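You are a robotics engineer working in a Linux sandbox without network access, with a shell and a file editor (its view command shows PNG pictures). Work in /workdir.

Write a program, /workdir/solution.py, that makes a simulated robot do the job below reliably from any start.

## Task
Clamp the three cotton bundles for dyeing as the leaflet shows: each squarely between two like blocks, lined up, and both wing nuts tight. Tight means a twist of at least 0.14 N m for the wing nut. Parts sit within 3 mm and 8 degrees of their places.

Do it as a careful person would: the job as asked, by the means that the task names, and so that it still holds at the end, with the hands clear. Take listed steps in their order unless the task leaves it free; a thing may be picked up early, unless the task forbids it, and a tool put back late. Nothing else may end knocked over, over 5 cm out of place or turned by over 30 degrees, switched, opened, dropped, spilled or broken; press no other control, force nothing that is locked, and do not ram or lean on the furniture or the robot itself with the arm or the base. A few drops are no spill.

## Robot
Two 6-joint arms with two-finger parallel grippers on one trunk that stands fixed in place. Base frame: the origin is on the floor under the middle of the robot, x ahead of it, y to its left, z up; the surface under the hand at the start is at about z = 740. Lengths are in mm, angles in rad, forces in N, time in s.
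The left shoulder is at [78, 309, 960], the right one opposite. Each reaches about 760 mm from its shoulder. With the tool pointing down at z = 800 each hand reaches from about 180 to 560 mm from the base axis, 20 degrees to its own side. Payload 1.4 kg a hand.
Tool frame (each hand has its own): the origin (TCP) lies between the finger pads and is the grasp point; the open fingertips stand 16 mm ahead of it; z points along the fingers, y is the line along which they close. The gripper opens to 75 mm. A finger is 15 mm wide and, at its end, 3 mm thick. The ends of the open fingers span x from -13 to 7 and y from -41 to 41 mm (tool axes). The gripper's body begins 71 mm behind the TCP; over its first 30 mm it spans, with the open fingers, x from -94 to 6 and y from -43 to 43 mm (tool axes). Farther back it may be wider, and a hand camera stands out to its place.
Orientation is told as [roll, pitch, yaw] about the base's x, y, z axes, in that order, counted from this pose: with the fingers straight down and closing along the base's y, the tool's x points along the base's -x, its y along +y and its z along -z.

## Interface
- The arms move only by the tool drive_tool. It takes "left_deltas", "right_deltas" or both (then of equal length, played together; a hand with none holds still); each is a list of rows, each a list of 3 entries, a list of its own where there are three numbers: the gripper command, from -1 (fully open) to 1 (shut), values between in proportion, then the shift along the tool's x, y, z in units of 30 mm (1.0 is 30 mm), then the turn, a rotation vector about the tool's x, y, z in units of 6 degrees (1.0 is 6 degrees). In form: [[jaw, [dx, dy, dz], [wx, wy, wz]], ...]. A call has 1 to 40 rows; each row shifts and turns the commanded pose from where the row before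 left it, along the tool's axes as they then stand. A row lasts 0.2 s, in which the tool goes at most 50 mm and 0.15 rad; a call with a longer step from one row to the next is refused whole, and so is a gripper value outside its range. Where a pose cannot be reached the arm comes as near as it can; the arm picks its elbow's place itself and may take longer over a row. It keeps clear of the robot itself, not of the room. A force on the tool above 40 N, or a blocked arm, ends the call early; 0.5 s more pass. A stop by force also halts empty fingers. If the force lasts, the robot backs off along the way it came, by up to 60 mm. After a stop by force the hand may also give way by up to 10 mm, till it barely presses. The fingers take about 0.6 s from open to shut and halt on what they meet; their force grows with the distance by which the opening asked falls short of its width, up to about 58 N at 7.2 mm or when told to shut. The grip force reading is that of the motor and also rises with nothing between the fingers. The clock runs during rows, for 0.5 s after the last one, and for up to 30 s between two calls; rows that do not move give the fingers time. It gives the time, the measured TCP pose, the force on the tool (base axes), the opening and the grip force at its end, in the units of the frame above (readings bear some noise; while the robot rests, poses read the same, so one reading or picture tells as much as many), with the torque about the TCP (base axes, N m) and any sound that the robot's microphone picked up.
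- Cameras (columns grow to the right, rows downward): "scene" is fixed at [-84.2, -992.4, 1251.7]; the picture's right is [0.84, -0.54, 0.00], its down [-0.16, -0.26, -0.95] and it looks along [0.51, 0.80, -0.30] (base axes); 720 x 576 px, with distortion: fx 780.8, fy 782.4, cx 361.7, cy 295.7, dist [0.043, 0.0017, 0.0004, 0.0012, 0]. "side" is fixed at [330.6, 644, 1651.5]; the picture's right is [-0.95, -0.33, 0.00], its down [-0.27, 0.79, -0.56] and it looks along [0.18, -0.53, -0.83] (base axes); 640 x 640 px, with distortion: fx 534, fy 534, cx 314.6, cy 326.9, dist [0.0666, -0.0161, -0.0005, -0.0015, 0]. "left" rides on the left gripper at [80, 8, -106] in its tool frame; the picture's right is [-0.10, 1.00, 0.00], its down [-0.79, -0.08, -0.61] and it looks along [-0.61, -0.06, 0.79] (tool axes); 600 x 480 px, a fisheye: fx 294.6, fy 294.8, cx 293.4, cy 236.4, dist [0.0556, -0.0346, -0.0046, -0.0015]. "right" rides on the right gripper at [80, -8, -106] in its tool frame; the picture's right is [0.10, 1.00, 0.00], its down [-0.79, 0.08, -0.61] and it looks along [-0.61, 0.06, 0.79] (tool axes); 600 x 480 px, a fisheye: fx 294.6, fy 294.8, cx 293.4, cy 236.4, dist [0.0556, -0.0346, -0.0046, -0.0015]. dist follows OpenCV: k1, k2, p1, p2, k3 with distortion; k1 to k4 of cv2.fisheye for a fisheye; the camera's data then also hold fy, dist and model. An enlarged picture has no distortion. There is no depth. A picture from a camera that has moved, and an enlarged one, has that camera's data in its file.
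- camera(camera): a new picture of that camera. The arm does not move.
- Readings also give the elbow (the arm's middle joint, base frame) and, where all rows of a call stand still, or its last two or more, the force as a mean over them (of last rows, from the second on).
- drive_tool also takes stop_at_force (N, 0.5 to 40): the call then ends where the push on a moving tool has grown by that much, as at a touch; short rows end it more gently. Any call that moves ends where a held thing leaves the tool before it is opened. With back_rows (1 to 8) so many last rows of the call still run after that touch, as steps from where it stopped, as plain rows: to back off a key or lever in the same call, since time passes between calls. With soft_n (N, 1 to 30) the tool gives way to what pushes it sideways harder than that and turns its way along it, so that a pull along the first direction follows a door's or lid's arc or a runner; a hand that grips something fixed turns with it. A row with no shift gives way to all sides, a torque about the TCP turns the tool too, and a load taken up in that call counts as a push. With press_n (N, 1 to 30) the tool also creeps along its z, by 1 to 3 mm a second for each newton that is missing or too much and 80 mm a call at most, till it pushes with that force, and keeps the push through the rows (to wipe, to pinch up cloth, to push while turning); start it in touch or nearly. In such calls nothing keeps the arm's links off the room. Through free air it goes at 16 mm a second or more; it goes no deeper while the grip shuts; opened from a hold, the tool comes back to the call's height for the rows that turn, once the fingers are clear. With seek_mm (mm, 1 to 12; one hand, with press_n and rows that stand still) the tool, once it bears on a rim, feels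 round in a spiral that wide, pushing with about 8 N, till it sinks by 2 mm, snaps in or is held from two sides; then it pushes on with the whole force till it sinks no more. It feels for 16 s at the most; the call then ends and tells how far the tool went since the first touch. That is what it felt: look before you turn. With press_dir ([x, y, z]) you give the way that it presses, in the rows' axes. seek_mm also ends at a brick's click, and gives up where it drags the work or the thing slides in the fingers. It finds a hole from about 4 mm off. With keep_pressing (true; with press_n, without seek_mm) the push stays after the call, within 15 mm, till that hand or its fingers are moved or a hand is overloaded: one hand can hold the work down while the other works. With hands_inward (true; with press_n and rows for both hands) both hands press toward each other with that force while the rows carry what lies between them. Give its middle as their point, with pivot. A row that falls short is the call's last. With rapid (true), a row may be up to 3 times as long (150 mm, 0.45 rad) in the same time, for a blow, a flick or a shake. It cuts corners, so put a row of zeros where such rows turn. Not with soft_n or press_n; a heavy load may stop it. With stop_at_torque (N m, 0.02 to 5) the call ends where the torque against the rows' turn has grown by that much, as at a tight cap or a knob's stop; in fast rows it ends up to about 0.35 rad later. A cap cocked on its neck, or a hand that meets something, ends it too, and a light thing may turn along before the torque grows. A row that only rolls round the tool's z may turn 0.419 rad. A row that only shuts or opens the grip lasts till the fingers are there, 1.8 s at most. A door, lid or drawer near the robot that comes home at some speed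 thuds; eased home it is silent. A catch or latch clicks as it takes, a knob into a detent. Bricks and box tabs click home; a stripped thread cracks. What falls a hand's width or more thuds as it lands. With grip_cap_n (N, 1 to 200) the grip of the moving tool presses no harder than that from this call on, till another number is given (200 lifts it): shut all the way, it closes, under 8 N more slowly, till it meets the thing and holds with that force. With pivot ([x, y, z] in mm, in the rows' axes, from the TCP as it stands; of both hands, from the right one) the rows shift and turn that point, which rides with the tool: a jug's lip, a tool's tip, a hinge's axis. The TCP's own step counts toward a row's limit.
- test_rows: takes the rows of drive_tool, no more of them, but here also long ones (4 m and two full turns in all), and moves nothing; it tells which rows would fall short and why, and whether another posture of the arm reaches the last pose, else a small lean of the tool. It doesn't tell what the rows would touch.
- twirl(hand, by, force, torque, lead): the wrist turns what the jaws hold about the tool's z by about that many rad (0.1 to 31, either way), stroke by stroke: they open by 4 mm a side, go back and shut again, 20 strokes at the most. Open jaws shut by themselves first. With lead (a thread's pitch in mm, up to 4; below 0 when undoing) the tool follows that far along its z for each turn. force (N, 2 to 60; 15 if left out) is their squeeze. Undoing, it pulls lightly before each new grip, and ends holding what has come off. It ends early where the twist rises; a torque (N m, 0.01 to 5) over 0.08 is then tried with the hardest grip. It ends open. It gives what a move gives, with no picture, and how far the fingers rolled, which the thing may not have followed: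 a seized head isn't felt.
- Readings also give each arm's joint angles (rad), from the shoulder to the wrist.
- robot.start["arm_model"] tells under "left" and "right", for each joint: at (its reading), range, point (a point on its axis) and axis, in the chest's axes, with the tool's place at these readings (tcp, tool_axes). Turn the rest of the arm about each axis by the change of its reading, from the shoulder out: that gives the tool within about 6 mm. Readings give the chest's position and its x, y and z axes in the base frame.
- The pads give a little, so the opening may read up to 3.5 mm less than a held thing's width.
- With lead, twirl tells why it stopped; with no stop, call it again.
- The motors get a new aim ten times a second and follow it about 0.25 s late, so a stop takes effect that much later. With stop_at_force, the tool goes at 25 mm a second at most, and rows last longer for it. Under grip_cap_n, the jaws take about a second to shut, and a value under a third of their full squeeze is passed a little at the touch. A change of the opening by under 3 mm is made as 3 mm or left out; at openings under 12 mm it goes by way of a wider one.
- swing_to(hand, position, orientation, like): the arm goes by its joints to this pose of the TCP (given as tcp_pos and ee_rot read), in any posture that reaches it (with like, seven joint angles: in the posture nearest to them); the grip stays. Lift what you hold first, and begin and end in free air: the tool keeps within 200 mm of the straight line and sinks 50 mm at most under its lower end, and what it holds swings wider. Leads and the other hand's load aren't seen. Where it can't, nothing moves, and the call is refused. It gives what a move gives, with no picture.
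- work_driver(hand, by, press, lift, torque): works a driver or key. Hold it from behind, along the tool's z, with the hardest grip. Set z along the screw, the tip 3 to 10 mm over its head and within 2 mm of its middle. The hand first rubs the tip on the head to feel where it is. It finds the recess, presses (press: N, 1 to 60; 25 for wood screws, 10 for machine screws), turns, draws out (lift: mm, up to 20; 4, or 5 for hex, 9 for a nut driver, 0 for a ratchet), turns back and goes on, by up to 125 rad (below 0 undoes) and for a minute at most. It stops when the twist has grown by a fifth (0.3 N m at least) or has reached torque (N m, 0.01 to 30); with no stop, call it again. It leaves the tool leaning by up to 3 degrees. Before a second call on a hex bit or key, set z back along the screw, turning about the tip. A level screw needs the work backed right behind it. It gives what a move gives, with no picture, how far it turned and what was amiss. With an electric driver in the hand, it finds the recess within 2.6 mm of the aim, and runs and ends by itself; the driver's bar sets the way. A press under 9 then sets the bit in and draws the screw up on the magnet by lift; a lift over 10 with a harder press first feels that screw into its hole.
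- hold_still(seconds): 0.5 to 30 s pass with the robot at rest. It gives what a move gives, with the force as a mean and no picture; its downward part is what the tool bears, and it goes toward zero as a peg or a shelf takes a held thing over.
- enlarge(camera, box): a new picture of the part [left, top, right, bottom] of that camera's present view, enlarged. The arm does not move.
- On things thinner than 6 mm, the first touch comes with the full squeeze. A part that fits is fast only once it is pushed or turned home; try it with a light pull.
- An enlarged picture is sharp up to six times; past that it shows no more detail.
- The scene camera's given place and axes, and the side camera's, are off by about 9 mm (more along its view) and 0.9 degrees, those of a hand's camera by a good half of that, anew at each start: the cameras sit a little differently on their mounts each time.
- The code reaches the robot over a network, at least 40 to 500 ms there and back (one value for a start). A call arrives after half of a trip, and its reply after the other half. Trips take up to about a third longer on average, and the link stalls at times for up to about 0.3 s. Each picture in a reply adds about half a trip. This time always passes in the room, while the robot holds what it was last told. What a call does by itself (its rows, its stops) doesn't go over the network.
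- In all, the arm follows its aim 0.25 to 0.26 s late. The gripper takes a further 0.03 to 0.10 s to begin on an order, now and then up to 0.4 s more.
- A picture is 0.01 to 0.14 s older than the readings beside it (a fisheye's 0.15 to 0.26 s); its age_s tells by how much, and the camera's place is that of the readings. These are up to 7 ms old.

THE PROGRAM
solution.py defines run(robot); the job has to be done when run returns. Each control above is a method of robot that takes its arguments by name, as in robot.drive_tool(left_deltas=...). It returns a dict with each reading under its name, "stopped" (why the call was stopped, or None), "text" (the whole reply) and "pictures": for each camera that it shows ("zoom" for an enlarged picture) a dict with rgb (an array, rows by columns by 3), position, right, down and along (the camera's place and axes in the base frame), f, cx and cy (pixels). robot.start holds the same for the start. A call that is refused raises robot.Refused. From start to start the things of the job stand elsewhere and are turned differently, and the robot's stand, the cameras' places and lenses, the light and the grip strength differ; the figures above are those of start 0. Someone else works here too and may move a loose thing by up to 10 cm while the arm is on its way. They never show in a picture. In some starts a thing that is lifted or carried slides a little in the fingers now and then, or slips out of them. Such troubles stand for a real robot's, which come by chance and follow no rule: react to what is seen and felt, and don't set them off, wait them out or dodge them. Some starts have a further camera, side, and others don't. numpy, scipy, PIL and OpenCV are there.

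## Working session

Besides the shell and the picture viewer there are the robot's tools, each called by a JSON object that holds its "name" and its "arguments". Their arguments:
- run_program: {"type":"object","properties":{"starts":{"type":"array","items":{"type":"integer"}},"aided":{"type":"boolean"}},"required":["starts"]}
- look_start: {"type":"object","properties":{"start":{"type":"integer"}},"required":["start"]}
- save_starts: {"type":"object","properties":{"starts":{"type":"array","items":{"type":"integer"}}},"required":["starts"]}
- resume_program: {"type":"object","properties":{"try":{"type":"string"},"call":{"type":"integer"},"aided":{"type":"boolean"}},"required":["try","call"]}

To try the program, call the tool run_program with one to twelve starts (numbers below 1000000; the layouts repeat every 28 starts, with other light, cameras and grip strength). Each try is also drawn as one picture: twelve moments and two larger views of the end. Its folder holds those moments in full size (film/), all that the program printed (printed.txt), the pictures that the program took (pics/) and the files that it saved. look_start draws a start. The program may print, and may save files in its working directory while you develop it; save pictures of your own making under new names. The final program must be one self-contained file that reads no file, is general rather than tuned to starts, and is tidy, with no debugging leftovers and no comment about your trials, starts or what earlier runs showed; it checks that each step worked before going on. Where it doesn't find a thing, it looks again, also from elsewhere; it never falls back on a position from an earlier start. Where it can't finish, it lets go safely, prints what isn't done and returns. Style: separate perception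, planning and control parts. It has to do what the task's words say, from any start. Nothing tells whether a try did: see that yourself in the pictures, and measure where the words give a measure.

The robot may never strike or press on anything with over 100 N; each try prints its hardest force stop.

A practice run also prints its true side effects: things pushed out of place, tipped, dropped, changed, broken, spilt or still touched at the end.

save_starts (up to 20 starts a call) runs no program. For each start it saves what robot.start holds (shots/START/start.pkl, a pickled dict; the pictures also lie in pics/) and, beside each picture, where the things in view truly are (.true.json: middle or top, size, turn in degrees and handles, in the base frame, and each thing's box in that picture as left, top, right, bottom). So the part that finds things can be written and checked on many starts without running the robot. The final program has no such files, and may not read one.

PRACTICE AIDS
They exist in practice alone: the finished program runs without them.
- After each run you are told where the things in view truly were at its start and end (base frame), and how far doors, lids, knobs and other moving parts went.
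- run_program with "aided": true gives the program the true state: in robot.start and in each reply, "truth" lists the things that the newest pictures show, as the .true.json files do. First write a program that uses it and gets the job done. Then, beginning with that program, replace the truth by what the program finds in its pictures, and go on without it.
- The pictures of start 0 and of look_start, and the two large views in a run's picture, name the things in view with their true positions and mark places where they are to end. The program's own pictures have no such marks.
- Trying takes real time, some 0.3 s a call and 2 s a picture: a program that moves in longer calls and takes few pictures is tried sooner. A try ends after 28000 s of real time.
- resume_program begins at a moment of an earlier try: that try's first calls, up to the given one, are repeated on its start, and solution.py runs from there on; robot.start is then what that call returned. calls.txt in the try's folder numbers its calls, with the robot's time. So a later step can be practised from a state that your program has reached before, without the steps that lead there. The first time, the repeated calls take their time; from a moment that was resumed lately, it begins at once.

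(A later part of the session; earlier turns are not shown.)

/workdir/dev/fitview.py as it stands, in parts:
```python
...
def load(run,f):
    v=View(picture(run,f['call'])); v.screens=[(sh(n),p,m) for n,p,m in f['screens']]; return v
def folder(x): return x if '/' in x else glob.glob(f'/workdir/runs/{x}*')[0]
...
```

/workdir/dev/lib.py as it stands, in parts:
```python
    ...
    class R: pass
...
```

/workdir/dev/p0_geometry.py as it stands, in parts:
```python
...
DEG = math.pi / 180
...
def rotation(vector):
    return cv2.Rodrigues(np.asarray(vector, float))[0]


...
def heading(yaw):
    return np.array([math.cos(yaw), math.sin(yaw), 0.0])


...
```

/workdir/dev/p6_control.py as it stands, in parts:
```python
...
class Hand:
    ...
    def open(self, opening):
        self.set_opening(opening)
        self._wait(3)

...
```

```bash
cd /workdir && sed -n '644,785p' runs/073_start293/log.txt | cut -c1-230
```

```text
[251 380s] CHECKPOINT fill 
[251 380s] > supply bar 
[251 380s] > take bar9 left
[252 387s] drive_tool left 18  [572.0, 221.4, 810.8] F [-0.18, 0.12, 0.71] T [0.0, 0.01, 0.01] w 61.5 0.0 J 0.23 1.09 0.00 0.84 1.13 1.56 -1.41 
[253 387s]   measure #450 bar 9 OK sup 0.99 shown 0.49 d 194 (-16.6 -24.0 -0.2|0.1 0.2 0.6) err [-32.   24.2  -0.1] -5.1
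[253 387s]   measure #451 base 10 OK sup 0.93 shown 0.29 d 251 (-2.2 0.0 -0.6|-0.3 0.3 -0.3) err [-0.9 -0.1  0.5] 0.1
[253 387s]   measure #452 bundle 7 OK sup 0.90 shown 0.79 d 210 (0.1 -0.6 -0.9|-0.2 0.5 0.0) onbase est (76.6 0.2 28.3 yaw -0.3 tilt 0.6) true (76.6 -0.0 28.0 yaw -90.0 tilt 0.0) 0
[253 387s]   measure #453 triangle 5 OK sup 0.93 shown 1.00 d 199 (-0.1 0.1 -0.0|0.3 0.4 0.4) onbase est (76.9 -3.3 48.0 yaw 119.8 tilt 0.3) true (76.5 -3.2 48.0 yaw -120.0 tilt 0.0) 0
[253 387s]   measure #454 bundle 6 OK sup 0.93 shown 0.40 d 234 (1.5 0.3 -2.0|0.3 0.2 -0.1) onbase est (0.6 -0.1 28.4 yaw -90.1 tilt 0.4) true (0.8 -0.6 28.0 yaw 90.0 tilt 0.0) 0
[254 391s] drive_tool left 9  [587.0, 206.2, 808.7] F [-0.67, 0.8, -0.7] T [0.0, 0.0, 0.04] w 61.5 0.0 J 0.25 1.23 0.00 0.57 1.25 1.56 -1.38 
[255 391s]   measure #455 bar 9 FAIL sup 0.05 shown 0.46 d 184 (2.9 -18.4 -0.6|-0.0 -0.1 11.6) 
[255 391s]   measure #456 base 10 OK sup 0.92 shown 0.30 d 259 (0.6 1.4 1.0|-0.1 0.1 -0.2) err [-0.9 -0.2  0.4] 0.1
[255 391s]   measure #457 bundle 7 OK sup 0.91 shown 0.78 d 214 (0.1 -0.2 -0.3|-0.1 0.2 0.1) onbase est (76.6 0.2 28.3 yaw -0.3 tilt 0.6) true (76.6 -0.0 28.0 yaw -90.0 tilt 0.0) 0
[255 391s]   measure #458 triangle 5 OK sup 0.78 shown 0.88 d 204 (0.0 -0.0 0.0|0.4 0.1 -0.2) onbase est (76.8 -3.4 48.1 yaw 119.7 tilt 0.3) true (76.5 -3.2 48.0 yaw -120.0 tilt 0.0) 0
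[255 391s] TROUBLE in take the bar is not where it was
[255 391s] TROUBLE in supply the bar is not where it was
[255 391s] TROUBLE in fill the bar is not where it was
[255 391s] > recover
[256 394s] drive_tool left 5  [567.6, 210.0, 883.4] F [-1.31, 0.6, -0.77] T [0.02, -0.03, -0.03] w 61.5 0.1 J 0.26 1.07 0.00 0.59 1.39 1.56 -1.38 
[257 394s]   measure #459 base 10 OK sup 0.88 shown 0.35 d 300 (0.3 0.7 1.4|-0.2 -0.2 -0.1) err [-0.9 -0.2  0.5] 0.1
[257 394s]   measure #460 bundle 7 OK sup 0.86 shown 0.79 d 258 (-0.3 -0.2 -0.4|-0.0 0.2 0.2) onbase est (76.6 0.2 28.3 yaw -0.3 tilt 0.5) true (76.6 -0.0 28.0 yaw -90.0 tilt 0.0) 0
[257 394s]   measure #461 triangle 5 OK sup 0.85 shown 1.00 d 243 (0.1 -0.4 0.7|-0.2 0.5 0.2) onbase est (76.8 -3.4 48.1 yaw 119.7 tilt 0.3) true (76.5 -3.2 48.0 yaw -120.0 tilt 0.0) 0
[257 394s]   measure #462 bundle 6 OK sup 0.88 shown 0.58 d 280 (1.3 0.2 -2.0|0.1 0.2 0.3) onbase est (0.6 -0.1 28.4 yaw -90.1 tilt 0.4) true (0.8 -0.6 28.0 yaw 90.0 tilt 0.0) 0
[257 394s]   measure #463 square 4 OK sup 0.92 shown 0.64 d 265 (-0.3 0.6 -0.5|0.5 -0.2 -0.4) onbase est (0.6 -0.0 48.2 yaw 179.8 tilt 0.2) true (0.8 -0.6 48.0 yaw 180.0 tilt 0.0) 0
[257 394s]   adopt #464 bar 9 FAIL sup 0.97 shown 0.67 d 261 (16.8 1.3 6.8|-2.7 0.1 -0.1) 
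[257 394s]   adopt #465 bar 9 FAIL sup 0.97 shown 0.67 d 261 (30.1 1.0 6.7|-2.7 0.0 -1.8) 
[257 394s]   askew bar 0 None (593.9 209.6 740.0 yaw 88.0 tilt 0.0) err [-36.1  26.6   0. ] -5.0
[258 422s] drive_tool left 22  [377.9, 168.4, 931.6] F [1.4, -0.4, 0.15] T [0.03, 0.04, 0.02] w 74.5 0.1 J 0.42 0.18 0.00 1.82 0.85 1.63 0.01 
[259 422s]   measure #475 base 10 OK sup 0.90 shown 0.32 d 304 (0.2 0.4 -1.1|0.7 -0.9 -0.4) err [-1.  -0.1  0.3] 0.1
[259 422s]   measure #476 triangle 5 OK sup 0.93 shown 1.00 d 270 (-0.1 -0.1 0.3|-0.5 -0.6 0.3) onbase est (76.8 -3.4 48.2 yaw 119.8 tilt 0.3) true (76.5 -3.2 48.0 yaw -120.0 tilt 0.0) 0
[259 422s]   measure #477 bundle 7 OK sup 0.95 shown 0.85 d 289 (-0.1 0.1 0.0|-0.3 0.1 0.0) onbase est (76.5 0.2 28.3 yaw -0.3 tilt 0.5) true (76.6 -0.0 28.0 yaw -90.0 tilt 0.0) 0
[259 422s]   measure #478 square 4 OK sup 0.98 shown 0.90 d 262 (-0.6 -0.5 -0.4|-0.7 -0.1 0.0) onbase est (0.6 0.0 48.2 yaw 179.8 tilt 0.1) true (0.8 -0.6 48.0 yaw 180.0 tilt 0.0) 0
[259 422s]   measure #479 bundle 6 OK sup 0.98 shown 0.82 d 279 (0.2 0.0 0.4|-0.1 -0.0 0.0) onbase est (0.6 -0.1 28.4 yaw -90.1 tilt 0.4) true (0.8 -0.6 28.0 yaw 90.0 tilt 0.0) 0
[259 422s]   askew bar 8 0.86 (233.4 109.5 8.1 yaw 146.6 tilt 2.9) onbase est (233.4 109.5 8.1 yaw 146.6 tilt 2.9) true (236.6 119.8 0.0 yaw -33.0 tilt 0.0) 0
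[259 422s] CHECKPOINT fill 
[259 422s] > supply bar 
[259 422s] > bring bar9  
[259 422s] CHECKPOINT draw_in bar9  
[260 453s] drive_tool left 28  [647.7, 164.2, 817.9] F [-1.01, 0.06, 0.26] T [0.0, 0.06, 0.01] w 62.3 0.0 J 0.16 1.11 0.00 0.85 0.76 1.61 1.50 
[262 453s]   measure #490 bar 9 OK sup 0.98 shown 0.56 d 196 (-0.2 -11.2 -14.0|-3.7 -0.5 0.2) onbase est (237.9 111.0 -3.0 yaw 145.9 tilt 4.8) true (236.6 119.8 0.0 yaw -33.0 tilt 0.0) 0
[263 456s] drive_tool left 5  [658.3, 165.5, 806.0] F [-3.44, 0.76, 0.52] T [-0.02, 0.03, 0.01] w 62.3 0.1 J 0.17 1.14 0.00 0.84 0.70 1.63 1.49 
[265 456s]   measure #491 bar 9 OK sup 0.99 shown 0.40 d 179 (-0.3 -0.1 -0.9|-0.1 0.3 -0.1) onbase est (237.9 111.1 -3.4 yaw 145.9 tilt 4.9) true (236.6 119.8 0.0 yaw -33.0 tilt 0.0) 0
[266 462s] drive_tool left 6 {'grip_cap_n': 20} [658.4, 164.4, 806.0] F [-0.33, 0.2, -0.14] T [0.01, 0.0, 0.01] w 0.0 44.8 J 0.17 1.15 0.00 0.84 0.70 1.64 1.49 
[267 464s] drive_tool left 5  [657.4, 165.6, 762.8] F [-6.0, 1.0, 0.9] T [0.01, -0.02, 0.0] w 0.0 44.2 J 0.16 1.24 0.00 0.81 0.67 1.61 1.49 
[268 466s] drive_tool left 6 {'press_n': 5, 'press_dir': [0.003908714339524267, 0.3607307605795286, 0.9326618038302664]} [657.6, 164.6, 756.6] F [-3.82, 0.97, 4.4] T [0.0, 0.03, -0.04] w 0.0 44.8 J 0.16 1.26 0.00 0.81 0.66 1.60 1.
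[269 469s] drive_tool left 12 {'press_n': 5, 'press_dir': [-0.005183824325400261, 0.36097799163117417, 0.9325599270413072]} [635.5, 176.1, 753.9] F [2.85, -1.56, 6.17] T [-0.02, -0.07, -0.05] w 0.0 44.0 J 0.14 1.27 0.00 0.74 0.83 
[270 471s] drive_tool left 7 {'press_n': 5, 'press_dir': [-0.021612904962845892, 0.24245053656201923, 0.9699229967682255]} [606.5, 187.2, 754.1] F [3.58, -0.67, 6.7] T [-0.14, -0.13, 0.09] w 0.0 44.5 J 0.14 1.26 0.00 0.74 0.97 1.6
[271 472s] drive_tool left 6  [574.3, 194.0, 786.5] F [-4.09, 0.46, 0.25] T [-0.01, 0.0, 0.01] w 0.0 44.6 J 0.15 1.27 0.00 0.57 1.28 1.65 1.47 
[272 474s] drive_tool left 6  [566.4, 196.0, 830.8] F [-1.64, 0.34, -0.09] T [0.01, -0.02, 0.0] w 0.0 44.6 J 0.14 1.19 0.00 0.55 1.38 1.65 1.47 
[273 476s] drive_tool left 3  [566.4, 196.9, 831.0] F [0.52, 0.04, -0.06] T [-0.01, 0.0, 0.02] w 75.1 0.1 J 0.14 1.20 0.00 0.54 1.39 1.66 1.46 
[274 476s]   measure #492 bar 9 OK sup 0.94 shown 0.64 d 212 (2.7 22.0 4.3|0.5 0.9 1.9) err [ 3.7  5.2 -7.2] -0.2
[274 476s]   measure #493 base 10 OK sup 0.89 shown 0.63 d 299 (-1.5 -0.9 1.8|-0.4 0.1 -0.9) err [ 5.  -0.5  0.2] 0.4
[274 476s]   measure #494 bundle 7 OK sup 0.66 shown 0.72 d 223 (1.2 -1.5 1.0|0.1 -0.1 -0.2) onbase est (76.5 0.1 28.3 yaw -0.4 tilt 0.5) true (76.6 -0.0 28.0 yaw -90.0 tilt 0.0) 0
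[274 476s]   measure #495 triangle 5 OK sup 0.91 shown 0.79 d 211 (0.7 0.4 -0.6|0.7 -0.1 0.5) onbase est (76.7 -3.3 48.2 yaw 119.9 tilt 0.3) true (76.5 -3.2 48.0 yaw -120.0 tilt 0.0) 0
[274 476s]   measure #496 bundle 6 OK sup 0.70 shown 0.65 d 280 (0.6 0.8 0.0|0.3 0.0 0.4) onbase est (0.6 -0.2 28.4 yaw -90.1 tilt 0.4) true (0.8 -0.6 28.0 yaw 90.0 tilt 0.0) 0
[274 476s]   measure #497 square 4 OK sup 0.96 shown 0.83 d 271 (0.6 -0.4 -1.1|-0.0 -0.4 -0.1) onbase est (0.7 0.0 48.1 yaw 179.8 tilt 0.1) true (0.8 -0.6 48.0 yaw 180.0 tilt 0.0) 0
[274 476s]   measure #498 bundle 8 OK sup 0.75 shown 0.57 d 347 (0.4 -1.2 -0.0|-0.0 -0.2 0.2) onbase est (-76.5 0.4 28.2 yaw -0.3 tilt 0.5) true (-75.8 -0.6 28.0 yaw -90.0 tilt 0.0) 0
[274 476s]   measure #499 round 0 OK sup 0.92 shown 0.87 d 339 (0.5 -0.5 -0.3|0.1 -0.6 0.2) onbase est (-76.1 0.2 47.9 yaw 179.6 tilt 0.2) true (-75.8 -0.6 48.0 yaw -32.0 tilt 0.0) 0
[274 476s] CHECKPOINT fill 
[274 476s] > supply bar 
[274 476s] > bring bar9  
[274 476s] CHECKPOINT draw_in bar9  
[275 483s] drive_tool left 9  [552.2, 200.8, 808.9] F [-1.77, 0.28, 0.29] T [0.02, -0.02, 0.0] w 62.1 0.1 J 0.13 1.04 0.00 0.94 1.12 1.63 1.49 
[276 483s]   measure #500 bar 9 OK sup 0.95 shown 0.62 d 191 (-2.3 2.6 2.6|-0.3 0.6 -0.3) err [ 4.7  3.4 -6.9] -0.5
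[276 483s]   measure #501 base 10 OK sup 0.90 shown 0.61 d 277 (-0.9 -1.0 -0.9|0.1 0.1 -0.2) err [ 6.1 -1.8  0. ] 0.2
[276 483s]   measure #502 bundle 7 OK sup 0.66 shown 0.70 d 200 (0.8 -1.6 0.8|0.2 -0.1 -0.0) onbase est (76.5 0.1 28.4 yaw -0.4 tilt 0.5) true (76.6 -0.0 28.0 yaw -90.0 tilt 0.0) 0
[276 483s]   measure #503 triangle 5 OK sup 0.92 shown 0.82 d 188 (0.4 0.3 -0.5|0.4 -0.1 0.3) onbase est (76.7 -3.3 48.2 yaw 119.9 tilt 0.3) true (76.5 -3.2 48.0 yaw -120.0 tilt 0.0) 0
[276 483s]   measure #504 bundle 6 OK sup 0.68 shown 0.61 d 259 (0.5 0.8 0.2|0.2 -0.0 0.2) onbase est (0.6 -0.2 28.4 yaw -90.1 tilt 0.4) true (0.8 -0.6 28.0 yaw 90.0 tilt 0.0) 0
[276 483s]   measure #505 square 4 OK sup 0.94 shown 0.83 d 250 (0.3 -0.5 -0.6|0.0 -0.4 -0.1) onbase est (0.7 0.1 48.1 yaw 179.8 tilt 0.1) true (0.8 -0.6 48.0 yaw 180.0 tilt 0.0) 0
[276 483s]   measure #506 bundle 8 OK sup 0.74 shown 0.55 d 327 (0.1 -0.7 0.1|0.0 -0.1 -0.0) onbase est (-76.5 0.4 28.2 yaw -0.3 tilt 0.5) true (-75.8 -0.6 28.0 yaw -90.0 tilt 0.0) 0
[276 483s]   measure #507 round 0 OK sup 0.93 shown 1.00 d 318 (0.4 -0.6 0.0|0.1 -0.6 -0.2) onbase est (-76.1 0.3 47.8 yaw 179.5 tilt 0.3) true (-75.8 -0.6 48.0 yaw -32.0 tilt 0.0) 0
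[277 490s] drive_tool left 6 {'grip_cap_n': 20} [553.0, 201.0, 808.6] F [-0.76, 0.17, 0.02] T [0.04, -0.03, -0.02] w 0.0 11.4 J 0.13 1.04 0.00 0.94 1.12 1.62 1.48 
[278 492s] drive_tool left 5  [551.7, 201.1, 766.9] F [0.3, 0.6, 4.6] T [0.01, 0.01, 0.01] w 0.0 11.8 J 0.13 1.09 0.00 1.02 1.00 1.62 1.48 
[279 493s] drive_tool left 6 {'press_n': 5, 'press_dir': [-0.0015102952430221348, -0.005768284367606151, 0.9999822227938525]} [551.4, 200.8, 766.4] F [1.04, 0.68, 5.85] T [-0.02, 0.06, 0.0] w 0.0 11.6 J 0.13 1.08 0.00 1.04 0.98 1.
[280 499s] drive_tool left 24 {'press_n': 5, 'press_dir': [-0.0027202235714035346, 0.0031074780183782307, 0.9999914719456794]} [544.9, 357.0, 765.3] F [-2.09, -3.02, 5.13] T [-0.02, -0.01, 0.0] w 0.0 11.4 J -0.20 1.01 0.00 1.17 0.
[281 500s] drive_tool left 4 {'press_n': 5, 'press_dir': [-0.03975214630336245, 0.010935193530882452, 0.9991497327261407]} [543.8, 361.2, 765.7] F [1.83, -2.7, 5.74] T [-0.06, 0.01, 0.0] w 0.0 11.2 J -0.21 1.01 0.00 1.18 0.90 1.59
[282 502s] drive_tool left 6  [538.7, 369.4, 803.5] F [1.97, 0.56, -0.49] T [-0.02, 0.01, -0.01] w 0.0 11.3 J -0.20 0.95 0.00 1.13 1.03 1.66 1.47 
[283 504s] drive_tool left 6  [538.8, 370.3, 848.4] F [0.4, 0.04, -1.02] T [0.0, 0.0, 0.0] w 0.0 11.6 J -0.21 0.91 0.00 1.02 1.17 1.66 1.47 
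[284 505s] drive_tool left 3  [538.6, 371.4, 849.2] F [-0.91, -0.38, -0.25] T [-0.04, -0.01, 0.0] w 74.5 0.0 J -0.21 0.91 0.00 1.02 1.18 1.66 1.47 
[285 505s]   measure #508 bar 9 OK sup 0.94 shown 0.68 d 222 (-13.1 2.5 2.3|1.0 0.3 1.4) err [ 5.   7.7 -6.6] -0.1
[285 505s]   measure #509 base 10 OK sup 0.91 shown 0.36 d 255 (-1.4 0.9 1.3|-0.1 0.4 -0.1) err [ 6.8 -0.1  0.1] 0.2
[285 505s]   measure #510 bundle 6 OK sup 0.89 shown 0.68 d 234 (0.6 -2.3 -1.0|-0.1 0.6 0.2) onbase est (0.6 -0.2 28.4 yaw -90.1 tilt 0.3) true (0.8 -0.6 28.0 yaw 90.0 tilt 0.0) 0
[285 505s]   measure #511 bundle 7 OK sup 0.96 shown 0.33 d 214 (-1.1 -0.2 -0.5|0.1 -0.1 0.1) onbase est (76.5 0.1 28.4 yaw -0.4 tilt 0.5) true (76.6 -0.0 28.0 yaw -90.0 tilt 0.0) 0
[285 505s]   measure #512 square 4 OK sup 0.93 shown 1.00 d 219 (0.0 0.3 -0.0|0.2 -0.1 -0.2) onbase est (0.7 0.1 48.1 yaw 179.8 tilt 0.2) true (0.8 -0.6 48.0 yaw 180.0 tilt 0.0) 0
[285 505s]   measure #513 bundle 8 OK sup 0.82 shown 0.75 d 275 (0.0 -0.9 -0.5|-0.3 0.1 0.2) onbase est (-76.5 0.3 28.2 yaw -0.3 tilt 0.5) true (-75.8 -0.6 28.0 yaw -90.0 tilt 0.0) 0
[285 505s]   measure #514 round 0 OK sup 0.94 shown 1.00 d 262 (0.1 0.4 -0.1|0.4 -0.5 0.2) onbase est (-76.1 0.2 47.9 yaw 179.6 tilt 0.3) true (-75.8 -0.6 48.0 yaw -32.0 tilt 0.0) 0
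[285 505s] CHECKPOINT fill 
[285 505s] > supply bar 
[285 505s] > bring bar9  
[285 505s] CHECKPOINT draw_in bar9  
[286 519s] drive_tool left 10  [543.7, 347.2, 809.1] F [-0.11, -0.19, 0.5] T [-0.01, 0.03, 0.02] w 61.5 0.0 J -0.17 0.95 0.00 1.11 1.04 1.63 1.48 
[287 519s]   measure #515 bar 9 OK sup 0.95 shown 0.70 d 192 (-3.0 0.7 2.2|0.4 -0.4 -0.3) err [ 6.2  4.6 -6.4] -0.4
[287 519s]   measure #516 base 10 OK sup 0.92 shown 0.34 d 229 (1.9 -0.1 0.2|0.5 -0.0 -0.3) err [ 6.2  0.  -0.1] 0.2
[287 519s]   measure #517 bundle 7 OK sup 0.93 shown 0.40 d 179 (-0.6 -0.1 0.5|0.0 -0.1 0.0) onbase est (76.4 0.1 28.4 yaw -0.4 tilt 0.5) true (76.6 -0.0 28.0 yaw -90.0 tilt 0.0) 0
[287 519s]   measure #518 bundle 6 OK sup 0.84 shown 0.64 d 209 (0.3 -0.1 -0.3|-0.3 0.1 -0.1) onbase est (0.6 -0.2 28.4 yaw -90.1 tilt 0.3) true (0.8 -0.6 28.0 yaw 90.0 tilt 0.0) 0
[287 519s]   measure #519 triangle 5 OK sup 0.84 shown 0.26 d 166 (-0.1 -0.1 0.5|-0.2 0.0 0.2) onbase est (76.7 -3.3 48.2 yaw 119.9 tilt 0.3) true (76.5 -3.2 48.0 yaw -120.0 tilt 0.0) 0
[287 519s]   measure #520 square 4 OK sup 0.94 shown 0.96 d 196 (0.2 0.1 0.0|0.5 -0.3 0.1) onbase est (0.6 0.0 48.1 yaw 179.8 tilt 0.2) true (0.8 -0.6 48.0 yaw 180.0 tilt 0.0) 0
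[287 519s]   measure #521 bundle 8 OK sup 0.89 shown 0.61 d 259 (0.2 -0.6 -0.1|-0.3 -0.0 0.2) onbase est (-76.5 0.3 28.2 yaw -0.3 tilt 0.5) true (-75.8 -0.6 28.0 yaw -90.0 tilt 0.0) 0
[287 519s]   measure #522 round 0 OK sup 0.90 shown 1.00 d 248 (0.2 0.1 -0.0|0.4 -0.4 -0.2) onbase est (-76.1 0.2 47.9 yaw 179.6 tilt 0.3) true (-75.8 -0.6 48.0 yaw -32.0 tilt 0.0) 0
[288 526s] drive_tool left 6 {'grip_cap_n': 20} [543.9, 346.6, 807.6] F [-0.52, 0.0, 0.23] T [-0.04, 0.0, 0.01] w 0.0 22.6 J -0.16 0.95 0.00 1.11 1.04 1.63 1.48 
[289 528s] drive_tool left 5  [544.2, 347.8, 766.6] F [-4.2, -0.7, 1.2] T [0.02, -0.03, 0.05] w 0.0 22.7 J -0.17 1.01 0.00 1.17 0.92 1.62 1.48 
[290 529s] drive_tool left 6 {'press_n': 5, 'press_dir': [-0.00014276202984766836, -0.0023413408382411166, 0.9999972488672569]} [543.9, 347.0, 765.8] F [-1.31, 0.33, 5.56] T [-0.01, 0.05, -0.02] w 0.0 22.5 J -0.17 1.01 0.00 1.17 0
[291 533s] drive_tool left 15 {'press_n': 5, 'press_dir': [-0.005078299484251861, -0.002388827889360969, 0.9999842520638328]} [527.3, 422.1, 765.7] F [-2.63, -3.36, 5.43] T [0.01, -0.04, -0.02] w 0.0 23.2 J -0.34 0.99 0.00 1.22 0.
[292 534s] drive_tool left 4 {'press_n': 5, 'press_dir': [-0.0436260624038731, 0.013702661399474042, 0.9989539547695404]} [525.9, 425.8, 765.9] F [-0.78, -3.31, 5.68] T [-0.05, 0.03, 0.0] w 0.0 22.8 J -0.34 0.99 0.00 1.22 0.88 1.6
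[293 536s] drive_tool left 6  [519.2, 432.6, 804.2] F [1.15, 0.55, -1.14] T [0.0, -0.02, -0.02] w 0.0 22.8 J -0.34 0.93 0.00 1.17 1.01 1.67 1.47 
[294 538s] drive_tool left 6  [519.2, 432.1, 848.3] F [-0.15, 0.39, -1.07] T [0.03, -0.04, -0.01] w 0.0 23.0 J -0.34 0.88 0.00 1.07 1.15 1.67 1.48 
[295 539s] drive_tool left 3  [518.9, 432.7, 848.8] F [-0.18, -0.22, -0.75] T [0.0, -0.01, -0.01] w 75.1 0.1 J -0.34 0.87 0.00 1.09 1.15 1.67 1.48 
[296 539s]   measure #523 bar 9 OK sup 0.93 shown 0.67 d 220 (-17.8 0.1 1.7|0.9 -0.1 0.6) err [ 5.6  7.3 -6.1] -0.7
[296 539s]   measure #524 base 10 OK sup 0.94 shown 0.32 d 255 (-1.1 0.6 0.4|-0.3 0.2 -0.2) err [ 6.2  2.  -0.1] 0.2
[296 539s]   measure #525 bundle 6 OK sup 0.94 shown 0.45 d 233 (0.4 -0.9 -0.2|0.1 0.1 0.1) onbase est (0.6 -0.2 28.5 yaw -90.0 tilt 0.3) true (0.8 -0.6 28.0 yaw 90.0 tilt 0.0) 0
[296 539s]   measure #526 bundle 8 OK sup 0.86 shown 0.74 d 258 (0.1 -0.4 -0.1|-0.1 -0.0 -0.1) onbase est (-76.5 0.3 28.3 yaw -0.3 tilt 0.5) true (-75.8 -0.6 28.0 yaw -90.0 tilt 0.0) 0
[296 539s]   measure #527 square 4 OK sup 0.96 shown 0.33 d 217 (-0.1 0.2 -0.1|0.1 -0.1 -0.0) onbase est (0.6 0.0 48.1 yaw 179.8 tilt 0.2) true (0.8 -0.6 48.0 yaw 180.0 tilt 0.0) 0
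[296 539s]   measure #528 round 0 OK sup 0.95 shown 1.00 d 244 (-0.0 0.3 0.1|0.5 -0.3 -0.2) onbase est (-76.1 0.1 47.9 yaw 179.6 tilt 0.3) true (-75.8 -0.6 48.0 yaw -32.0 tilt 0.0) 0
[296 539s] CHECKPOINT fill 
[296 539s] > supply bar 
[296 539s] > bring bar9  
[296 539s] CHECKPOINT draw_in bar9  
[297 552s] drive_tool left 10  [528.1, 408.1, 809.0] F [0.13, 0.12, 0.69] T [0.0, 0.04, -0.01] w 62.9 0.0 J -0.30 0.92 0.00 1.16 1.02 1.63 1.47 
[298 552s]   measure #529 bar 9 OK sup 0.95 shown 0.68 d 191 (-2.5 0.3 2.2|0.1 -0.2 -0.2) err [ 6.   6.  -5.9] -0.7
[298 552s]   measure #530 base 10 OK sup 0.89 shown 0.32 d 226 (0.2 -0.5 -1.1|0.3 0.2 -0.2) err [ 6.3  1.9 -0.3] 0.2
[298 552s]   measure #531 bundle 6 OK sup 0.95 shown 0.43 d 204 (0.3 -0.4 0.1|-0.0 0.1 0.1) onbase est (0.6 -0.2 28.5 yaw -90.0 tilt 0.3) true (0.8 -0.6 28.0 yaw 90.0 tilt 0.0) 0
[298 552s]   measure #532 square 4 OK sup 0.93 shown 0.33 d 191 (-0.0 0.2 -0.1|0.1 -0.0 0.1) onbase est (0.6 0.0 48.1 yaw 179.8 tilt 0.3) true (0.8 -0.6 48.0 yaw 180.0 tilt 0.0) 0
[298 552s]   measure #533 bundle 8 OK sup 0.84 shown 0.69 d 239 (-0.0 -0.5 -0.2|-0.2 0.2 0.1) onbase est (-76.5 0.2 28.3 yaw -0.3 tilt 0.6) true (-75.8 -0.6 28.0 yaw -90.0 tilt 0.0) 0
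[298 552s]   measure #534 round 0 OK sup 0.94 shown 0.83 d 227 (0.2 0.2 -0.1|0.4 -0.2 -0.0) onbase est (-76.1 0.1 47.9 yaw 179.6 tilt 0.3) true (-75.8 -0.6 48.0 yaw -32.0 tilt 0.0) 0
[299 559s] drive_tool left 6 {'grip_cap_n': 20} [528.4, 407.6, 808.0] F [0.16, 0.14, 0.14] T [-0.01, 0.01, 0.01] w 0.0 0.0 J -0.30 0.93 0.00 1.15 1.02 1.63 1.47 
[300 560s] drive_tool left 5  [527.6, 408.9, 767.3] F [0.8, -0.2, 0.1] T [0.04, 0.04, -0.01] w 0.0 0.0 J -0.30 0.98 0.00 1.23 0.89 1.63 1.47 
[301 562s] drive_tool left 6 {'press_n': 5, 'press_dir': [0.0011663905427086454, 0.0025872598729293423, 0.9999959728016163]} [527.3, 408.5, 766.0] F [-0.75, 0.26, 5.3] T [-0.01, 0.06, -0.02] w 0.0 0.1 J -0.30 0.98 0.00 1.23 0.89 1
[302 564s] drive_tool left 4 {'press_n': 5, 'press_dir': [0.0011945433728916862, 0.002573687787518953, 0.9999959745905488]} [528.8, 409.1, 765.9] F [-1.84, -0.03, 4.01] T [0.02, 0.06, -0.01] w 0.0 0.1 J -0.30 0.99 0.00 1.21 0.90 1
[303 565s] drive_tool left 3 {'press_n': 5, 'press_dir': [-0.003887916548958831, -0.002149043695428962, 0.9999901328093714]} [528.8, 408.7, 765.6] F [0.19, 1.06, 6.44] T [0.03, 0.03, -0.01] w 0.0 0.6 J -0.30 0.99 0.00 1.21 0.90 1.
[304 566s] drive_tool left 6  [526.8, 408.3, 805.5] F [-0.08, -0.05, -1.14] T [-0.04, 0.0, -0.03] w 0.0 0.1 J -0.30 0.92 0.00 1.18 1.00 1.63 1.46 
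[305 568s] drive_tool left 6  [526.6, 408.1, 850.8] F [0.48, 0.07, -1.06] T [-0.03, -0.02, 0.02] w 0.0 0.0 J -0.30 0.87 0.00 1.08 1.14 1.63 1.47 
[306 570s] drive_tool left 3  [527.2, 408.5, 852.4] F [-1.7, -0.4, -0.34] T [0.02, -0.01, -0.01] w 74.5 0.1 J -0.30 0.87 0.00 1.08 1.15 1.63 1.47 
[307 570s]   measure #535 bar 9 OK sup 0.94 shown 0.74 d 232 (-2.0 0.8 1.6|0.8 -0.2 -0.1) err [ 6.4  5.7 -5.8] -0.8
[307 570s]   measure #536 base 10 OK sup 0.95 shown 0.34 d 258 (0.5 0.2 0.9|-0.3 0.2 -0.2) err [ 6.5  2.  -0.3] 0.2
[307 570s]   measure #537 bundle 6 OK sup 0.81 shown 0.55 d 236 (0.6 -0.8 -0.3|0.1 0.1 -0.0) onbase est (0.6 -0.2 28.5 yaw -90.0 tilt 0.3) true (0.8 -0.6 28.0 yaw 90.0 tilt 0.0) 0
[307 570s]   measure #538 square 4 OK sup 0.91 shown 0.53 d 221 (-0.1 0.6 -0.3|0.3 0.2 -0.2) onbase est (0.6 -0.0 48.1 yaw 179.8 tilt 0.3) true (0.8 -0.6 48.0 yaw 180.0 tilt 0.0) 0
[307 570s]   measure #539 bundle 8 OK sup 0.87 shown 0.74 d 266 (-0.1 -0.5 -0.2|-0.1 -0.0 0.0) onbase est (-76.5 0.2 28.3 yaw -0.3 tilt 0.6) true (-75.8 -0.6 28.0 yaw -90.0 tilt 0.0) 0
[307 570s]   measure #540 round 0 OK sup 0.95 shown 1.00 d 252 (0.0 0.2 0.0|0.4 -0.3 0.6) onbase est (-76.1 0.1 47.9 yaw 179.7 tilt 0.3) true (-75.8 -0.6 48.0 yaw -32.0 tilt 0.0) 0
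[307 570s] CHECKPOINT fill 
[307 570s] > supply bar 
[307 570s] > bring bar9  
[307 570s] CHECKPOINT draw_in bar9  
```

View /workdir/runs/073_start293/film.png

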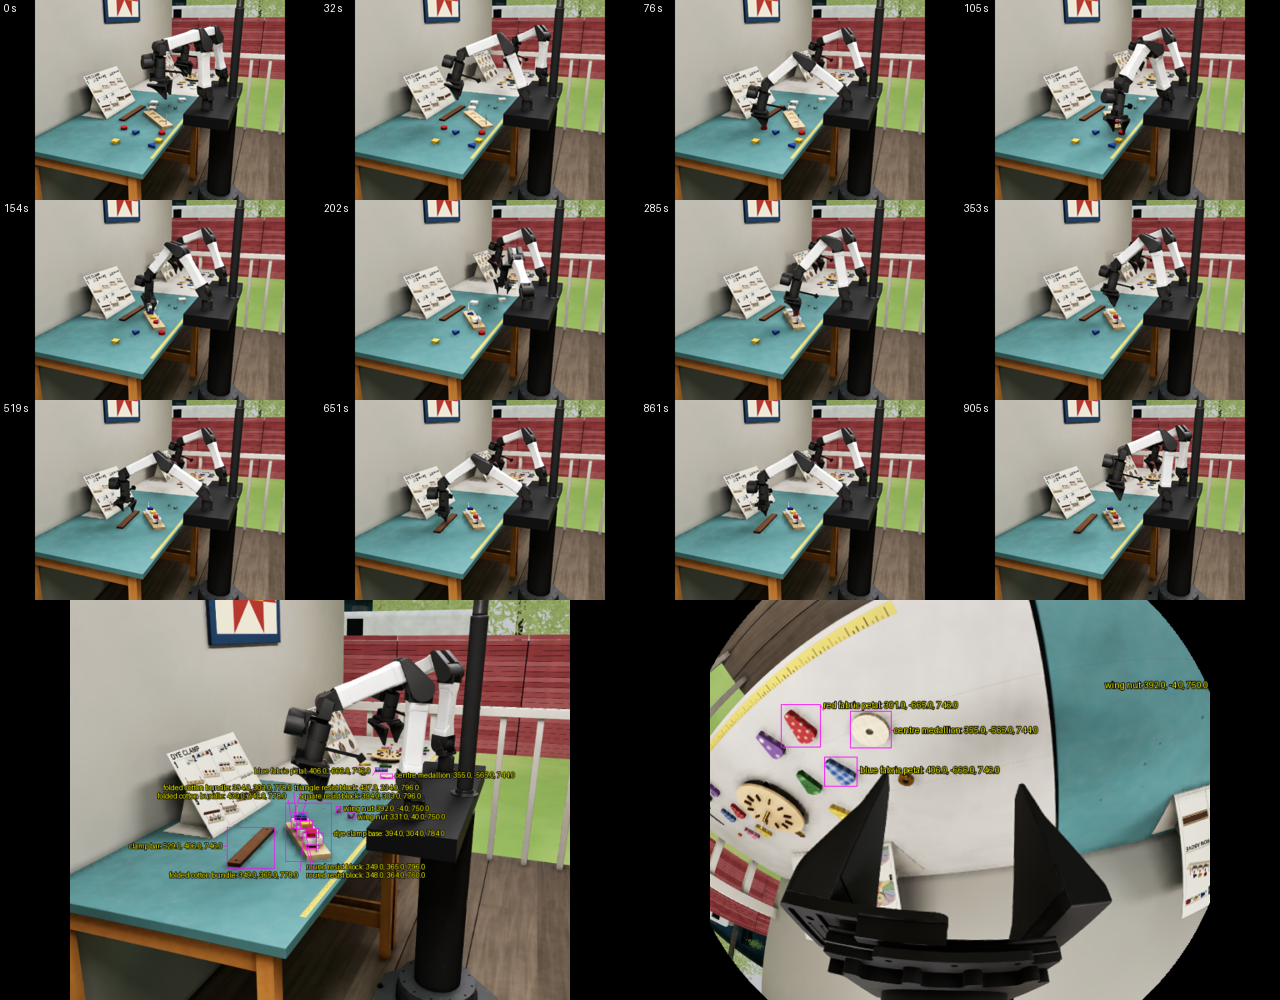

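```bash
cd /workdir/dev && cat ed.py lib.py | head -60; cat > t_trace.py <<'E'
"""t_trace.py RUN [from to]: true offsets of the stacks at each call of the tightening"""
from fitview import *
run=folder(sys.argv[1]); TR=pickle.load(open(run+'/trace.pkl','rb'))
lo,hi=(int(sys.argv[2]),int(sys.argv[3])) if sys.argv[3:] else (0,9999)
cen=lambda t:np.array(t['centre'],float)-6.25*('triangle' in t['name'])*heading((t['yaw']+90)*DEG)
for c,name,r,pics,k in TR:
    if not lo<=c<=hi: continue
    T=r.get('truth') or []; T=T['things'] if isinstance(T,dict) else T
    g=lambda n:[t for t in T if n in t['name'].split()]
    s='%d %s %s t=%.0f '%(c,name[:5],pics,r.get('time',0))
    if g('base'):
        b=g('base')[0]; R=rotation((0,0,-b['yaw']*DEG)); s+='base %s %d tilt %s '%(b['centre'],b['yaw'],b.get('tilt'))
        for n in ('round','square','triangle','bundle','bar','nut'):
            for t in g(n):
                v=R@(cen(t)-b['centre'])
                if t['centre'][2]>770: s+='%s(%.0f %.1f %d|%s) '%(n[:2],v[0],v[1],t['centre'][2],t.get('tilt'))
    print(s)
E
export OMP_NUM_THREADS=1 OPENBLAS_NUM_THREADS=1; grep -nE "CHECKPOINT t|start_nut|fit_bar|VERDICT|TROUBLE" ../runs/073_start290/log.txt | cut -c1-200; python t_trace.py 073_start290 560 590
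```

```text
def sub(f,a,b,n=1):
    s=open(f).read(); assert s.count(a)>=1,(f,a[:60]); assert n==0 or s.count(a)==n,(f,a[:60],s.count(a)); open(f,'w').write(s.replace(a,b))
def between(f,a,b,new):
    s=open(f).read(); i=s.index(a); j=s.index(b,i) if b else len(s); open(f,'w').write(s[:i]+new+s[j:])
import glob,os,pickle,sys
_d=os.path.dirname(os.path.abspath(__file__))
for _f in sorted(glob.glob(_d+'/p[0-9]_*.py')): exec(compile(open(_f).read(),_f,'exec'))
from mont import mont
sys.path.insert(0,'/workdir')
np.set_printoptions(precision=2,suppress=True,linewidth=200)
def overlay(view,items,S=2,crop=None):
    im=cv2.resize(view.rgb.astype(np.uint8),None,fx=S,fy=S,interpolation=cv2.INTER_CUBIC); allp=[]
    for shape,place in items:
        e=project_edges(view,shape,place); allp.append(e.uv)
        for p,o in zip(e.uv,e.outline): cv2.circle(im,tuple(int(round(x*16)) for x in (p+.5)*S-.5),14,(255,0,255) if o else (0,255,0),-1,cv2.LINE_AA,4)
    if crop and len(np.vstack(allp)):
        p=np.vstack(allp)*S; c=(p.min(0)+p.max(0))/2; r=(p.max(0)-p.min(0)).max()/2+crop
        im=cv2.getRectSubPix(im,(int(2*r),int(2*r)),tuple(c))
    return im
def true_pose(t): return level_pose(t['centre'][0],t['centre'][1],t['foot_top_z'][0],t['yaw']*DEG)
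def reading_pose(r,h): return pose(Rotation.from_euler('xyz',r[h+'_ee_rot']).as_matrix()@FINGERS_DOWN,r[h+'_tcp_pos'])
def restored(run,call):
    from layouts import start
    run=run if '/' in run else glob.glob(f'/workdir/runs/{run}*')[0]
    fs=sorted(glob.glob(run+'/state_*.pkl')); f=[x for x in fs if int(x[-8:-4])<=call][-1]; st=pickle.load(open(f,'rb'))
    class R: pass
    r=R(); r.start=start(int(run.split('start')[-1])%28); job=Job(r)
    t=open(_d+'/tail.py').read(); exec(t[t.index('def _restore'):t.index('def checkpoint')],globals()); _restore(job,st); return job
81:[33 99s] TROUBLE in take the fingers missed the round
82:[33 99s] TROUBLE in supply the fingers missed the round
83:[33 99s] TROUBLE in fill the fingers missed the round
96:[36 106s] TROUBLE in take the round is not where it was
97:[36 106s] TROUBLE in supply the round is not where it was
98:[36 106s] TROUBLE in fill the round is not where it was
1079:[422 790s] VERDICT ro(1 1|0) sq(1 1|-2) tr(1 0|-0) bu(1 1|0) bu(0 0|0) bu(1 1|0) ro(1 1|0) sq(-1 -0|-1) tr(-1 1|-0)
1080:[422 790s] > fit_bar bar9 bar
1167:[470 880s] VERDICT ro(1 1|0) sq(1 1|-2) tr(1 0|-0) bu(1 1|0) bu(0 0|0) bu(1 1|0) ro(1 1|0) sq(-1 -0|-1) tr(-1 1|-0) ba(1 -1|0)
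1168:[470 880s] > start_nut nut12 wing nut by the round blocks
1226:[501 932s] VERDICT ro(1 1|0) sq(0 0|-1) tr(1 -0|-0) bu(1 1|0) bu(0 0|0) bu(1 1|0) ro(1 1|-0) sq(-1 -0|-1) tr(-1 1|-0) ba(1 -1|0) nu(-0 -0|832)
1227:[501 932s] > start_nut nut11 wing nut by the triangle blocks
1254:[516 967s] VERDICT ro(1 1|0) sq(1 1|-1) tr(1 0|-0) bu(1 1|0) bu(1 1|0) bu(1 1|0) ro(1 1|-0) sq(-1 1|0) tr(-1 1|-0) ba(1 -1|0) nu(-0 -0|832) nu(1 1|832)
1255:[516 967s] CHECKPOINT tighten wing nut by the round blocks
1507:[653 1311s] VERDICT ro(-1 0|-0) sq(-0 0|0) tr(-0 0|-0) bu(-0 1|0) bu(-0 0|1) bu(0 1|0) ro(-0 1|-0) sq(-1 -0|0) tr(-2 2|-0) ba(-0 0|0) nu(-0 -1|826) nu(-0 -0|832)
1508:[653 1311s] CHECKPOINT tighten wing nut by the triangle blocks
1760:[786 1652s] VERDICT ro(1 0|-0) sq(1 1|-1) tr(1 1|-0) bu(0 2|0) bu(1 1|0) bu(-0 2|0) ro(1 3|-0) sq(-2 1|0) tr(-2 3|-0) ba(-0 0|0) nu(1 0|826) nu(1 0|826)
560 drive [] t=1100 base [441.0, 304.0, 784.0] 128 tilt 0 ro(-76 2.1 796|0) sq(-2 1.2 796|0) tr(74 -2.0 796|0) bu(-76 1.3 778|0) bu(76 1.5 778|0) bu(-0 1.4 778|0) ba(1 0.8 810|0) nu(130 1.0 832|0) nu(-130 0.4 829|0) 
561 drive [] t=1107 base [440.0, 303.0, 784.0] 128 tilt 0 ro(-76 0.7 796|0) sq(-1 -0.2 796|0) tr(75 -2.6 796|0) bu(-76 -0.1 778|0) bu(75 0.7 778|0) bu(0 0.0 778|0) ba(0 0.0 810|0) nu(130 0.2 832|0) nu(-130 -0.2 829|1) 
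562 drive [] t=1109 base [441.0, 304.0, 784.0] 128 tilt 0 ro(-76 2.1 796|0) sq(-2 1.2 796|0) tr(74 -2.0 796|0) bu(-76 1.3 778|0) bu(76 1.5 778|0) bu(-0 1.4 778|0) ba(-0 1.4 810|0) nu(130 1.0 832|0) nu(-130 0.4 829|0) 
563 enlar ['zoom'] t=0 base [441.0, 304.0, 784.0] 128 tilt 0 ro(-76 2.1 796|0) sq(-2 1.2 796|0) tr(74 -2.0 796|0) bu(-76 1.3 778|0) bu(76 1.5 778|0) bu(-0 1.4 778|0) ba(-0 1.4 810|0) nu(130 1.0 832|0) nu(-130 0.4 829|0) 
564 drive [] t=1117 base [441.0, 304.0, 784.0] 128 tilt 0 ro(-76 2.1 796|0) sq(-2 1.2 796|0) tr(74 -2.0 796|0) bu(-76 1.3 778|0) bu(76 1.5 778|0) bu(-0 1.4 778|0) ba(-0 1.4 810|0) nu(130 1.0 832|0) nu(-130 0.4 829|0) 
565 enlar ['zoom'] t=0 base [441.0, 304.0, 784.0] 128 tilt 0 ro(-76 2.1 796|0) sq(-2 1.2 796|0) tr(74 -2.0 796|0) bu(-76 1.3 778|0) bu(76 1.5 778|0) bu(-0 1.4 778|0) ba(-0 1.4 810|0) nu(130 1.0 832|0) nu(-130 0.4 829|0) 
566 drive [] t=1120 base [441.0, 304.0, 784.0] 128 tilt 0 ro(-76 2.1 796|0) sq(-2 1.2 796|0) tr(74 -2.0 796|0) bu(-76 1.3 778|0) bu(76 1.5 778|0) bu(-0 1.4 778|0) ba(-0 1.4 810|0) nu(130 1.0 832|0) nu(-130 0.4 829|0) 
567 drive [] t=1122 base [440.0, 304.0, 784.0] 128 tilt 0 ro(-76 1.3 796|0) sq(-2 0.4 796|0) tr(74 -2.0 796|0) bu(-77 0.5 778|0) bu(76 1.5 778|0) bu(-1 0.6 778|0) ba(0 0.0 810|0) nu(130 0.2 832|0) nu(-130 0.4 829|0) 
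568 drive [] t=1131 base [440.0, 303.0, 784.0] 128 tilt 0 ro(-76 0.7 796|0) sq(-1 -0.2 796|0) tr(75 -2.6 796|0) bu(-76 -0.1 778|0) bu(76 1.5 778|0) bu(0 0.0 778|0) ba(0 0.0 810|0) nu(130 -0.4 832|0) nu(-130 -0.2 828|0) 
569 drive [] t=1132 base [440.0, 304.0, 784.0] 128 tilt 0 ro(-76 1.3 796|0) sq(-2 0.4 796|0) tr(74 -2.0 796|0) bu(-77 0.5 778|0) bu(75 0.7 778|0) bu(-1 0.6 778|0) ba(-1 0.6 810|0) nu(130 0.2 832|0) nu(-130 0.4 828|0) 
570 enlar ['zoom'] t=0 base [440.0, 304.0, 784.0] 128 tilt 0 ro(-76 1.3 796|0) sq(-2 0.4 796|0) tr(74 -2.0 796|0) bu(-77 0.5 778|0) bu(75 0.7 778|0) bu(-1 0.6 778|0) ba(-1 0.6 810|0) nu(130 0.2 832|0) nu(-130 0.4 828|0) 
571 drive [] t=1140 base [440.0, 304.0, 784.0] 128 tilt 0 ro(-76 1.3 796|0) sq(-2 0.4 796|0) tr(74 -2.0 796|0) bu(-77 0.5 778|0) bu(75 0.7 778|0) bu(-1 0.6 778|0) ba(-1 0.6 810|0) nu(130 0.2 832|0) nu(-130 0.4 828|0) 
572 enlar ['zoom'] t=0 base [440.0, 304.0, 784.0] 128 tilt 0 ro(-76 1.3 796|0) sq(-2 0.4 796|0) tr(74 -2.0 796|0) bu(-77 0.5 778|0) bu(75 0.7 778|0) bu(-1 0.6 778|0) ba(-1 0.6 810|0) nu(130 0.2 832|0) nu(-130 0.4 828|0) 
573 drive [] t=1143 base [440.0, 304.0, 784.0] 128 tilt 0 ro(-76 1.3 796|0) sq(-2 0.4 796|0) tr(74 -2.0 796|0) bu(-77 0.5 778|0) bu(75 0.7 778|0) bu(-1 0.6 778|0) ba(-1 0.6 810|0) nu(130 0.2 832|0) nu(-130 0.4 828|0) 
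574 drive [] t=1146 base [440.0, 303.0, 784.0] 128 tilt 0 ro(-76 0.7 796|0) sq(-1 -0.2 796|0) tr(75 -2.6 796|0) bu(-76 -0.1 778|0) bu(75 0.7 778|0) bu(0 0.0 778|0) ba(0 0.0 810|0) nu(130 -0.4 832|0) nu(-130 -0.2 828|0) 
575 drive [] t=1154 base [440.0, 303.0, 784.0] 128 tilt 1 ro(-76 1.3 796|1) sq(-2 1.2 796|1) tr(75 -2.6 796|1) bu(-76 -0.1 778|1) bu(76 1.5 778|1) bu(0 0.0 778|1) ba(1 0.8 810|1) nu(130 1.0 832|1) nu(-130 0.4 828|1) 
576 drive [] t=1155 base [440.0, 303.0, 784.0] 128 tilt 0 ro(-76 1.3 796|0) sq(-1 -0.2 796|0) tr(75 -2.6 796|0) bu(-76 -0.1 778|0) bu(75 0.7 778|0) bu(0 0.0 778|0) ba(0 0.0 810|0) nu(130 -0.4 832|0) nu(-130 -0.2 828|0) 
577 enlar ['zoom'] t=0 base [440.0, 303.0, 784.0] 128 tilt 0 ro(-76 1.3 796|0) sq(-1 -0.2 796|0) tr(75 -2.6 796|0) bu(-76 -0.1 778|0) bu(75 0.7 778|0) bu(0 0.0 778|0) ba(0 0.0 810|0) nu(130 -0.4 832|0) nu(-130 -0.2 828|0) 
578 drive [] t=1163 base [440.0, 303.0, 784.0] 128 tilt 0 ro(-76 1.3 796|0) sq(-1 -0.2 796|0) tr(75 -2.6 796|0) bu(-76 -0.1 778|0) bu(75 0.7 778|0) bu(0 0.0 778|0) ba(0 0.0 810|0) nu(130 -0.4 832|0) nu(-130 -0.2 828|0) 
579 enlar ['zoom'] t=0 base [440.0, 303.0, 784.0] 128 tilt 0 ro(-76 1.3 796|0) sq(-1 -0.2 796|0) tr(75 -2.6 796|0) bu(-76 -0.1 778|0) bu(75 0.7 778|0) bu(0 0.0 778|0) ba(0 0.0 810|0) nu(130 -0.4 832|0) nu(-130 -0.2 828|0) 
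580 drive [] t=1166 base [440.0, 303.0, 784.0] 128 tilt 0 ro(-76 1.3 796|0) sq(-1 -0.2 796|0) tr(75 -2.6 796|0) bu(-76 -0.1 778|0) bu(75 0.7 778|0) bu(0 0.0 778|0) ba(0 0.0 810|0) nu(130 -0.4 832|0) nu(-130 -0.2 828|0) 
581 drive [] t=1168 base [440.0, 303.0, 784.0] 128 tilt 0 ro(-76 1.3 796|0) sq(-1 -0.2 796|0) tr(75 -2.6 796|0) bu(-76 -0.1 778|0) bu(75 0.7 778|0) bu(0 0.0 778|0) ba(0 0.0 810|0) nu(130 -0.4 832|0) nu(-130 -1.0 828|0) 
582 drive [] t=1176 base [440.0, 303.0, 784.0] 128 tilt 1 ro(-76 1.3 796|1) sq(-2 1.2 796|1) tr(74 -2.0 796|1) bu(-76 -0.1 778|1) bu(76 1.5 778|1) bu(-1 0.6 778|1) ba(0 0.0 810|1) nu(130 0.2 832|1) nu(-130 0.4 828|1) 
583 drive [] t=1178 base [441.0, 303.0, 784.0] 128 tilt 0 ro(-76 2.1 796|0) sq(-2 1.2 796|0) tr(75 -2.6 796|0) bu(-76 0.7 778|0) bu(76 1.5 778|0) bu(1 0.8 778|0) ba(1 0.8 810|0) nu(130 1.0 832|0) nu(-130 -0.2 827|0) 
584 drive [] t=1179 base [441.0, 303.0, 784.0] 128 tilt 0 ro(-76 2.1 796|0) sq(-2 1.2 796|0) tr(75 -2.6 796|0) bu(-76 0.7 778|0) bu(76 1.5 778|0) bu(1 0.8 778|0) ba(1 0.8 810|0) nu(130 1.0 832|0) nu(-130 -0.2 827|0) 
585 enlar ['zoom'] t=0 base [441.0, 303.0, 784.0] 128 tilt 0 ro(-76 2.1 796|0) sq(-2 1.2 796|0) tr(75 -2.6 796|0) bu(-76 0.7 778|0) bu(76 1.5 778|0) bu(1 0.8 778|0) ba(1 0.8 810|0) nu(130 1.0 832|0) nu(-130 -0.2 827|0) 
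586 drive [] t=1187 base [441.0, 303.0, 784.0] 128 tilt 0 ro(-76 2.1 796|0) sq(-2 1.2 796|0) tr(75 -2.6 796|0) bu(-76 0.7 778|0) bu(76 1.5 778|0) bu(1 0.8 778|0) ba(1 0.8 810|0) nu(130 1.0 832|0) nu(-130 -0.2 827|0) 
587 enlar ['zoom'] t=0 base [441.0, 303.0, 784.0] 128 tilt 0 ro(-76 2.1 796|0) sq(-2 1.2 796|0) tr(75 -2.6 796|0) bu(-76 0.7 778|0) bu(76 1.5 778|0) bu(1 0.8 778|0) ba(1 0.8 810|0) nu(130 1.0 832|0) nu(-130 -0.2 827|0) 
588 drive [] t=1190 base [441.0, 303.0, 784.0] 128 tilt 0 ro(-76 2.1 796|0) sq(-2 1.2 796|0) tr(75 -2.6 796|0) bu(-76 0.7 778|0) bu(76 1.5 778|0) bu(1 0.8 778|0) ba(1 0.8 810|0) nu(130 1.0 832|0) nu(-130 -0.2 827|0) 
589 drive [] t=1192 base [440.0, 303.0, 784.0] 128 tilt 0 ro(-76 1.3 796|0) sq(-1 0.6 796|0) tr(75 -2.6 796|0) bu(-76 0.7 778|0) bu(76 1.5 778|0) bu(0 0.0 778|0) ba(0 0.0 810|0) nu(130 0.2 832|0) nu(-130 -0.2 827|0) 
590 drive [] t=1194 base [440.0, 303.0, 784.0] 128 tilt 0 ro(-76 1.3 796|0) sq(-1 -0.2 796|0) tr(75 -2.6 796|0) bu(-76 0.7 778|0) bu(76 1.5 778|0) bu(0 0.0 778|0) ba(0 0.0 810|0) nu(130 -0.4 832|0) nu(-130 -1.0 827|0) 
```

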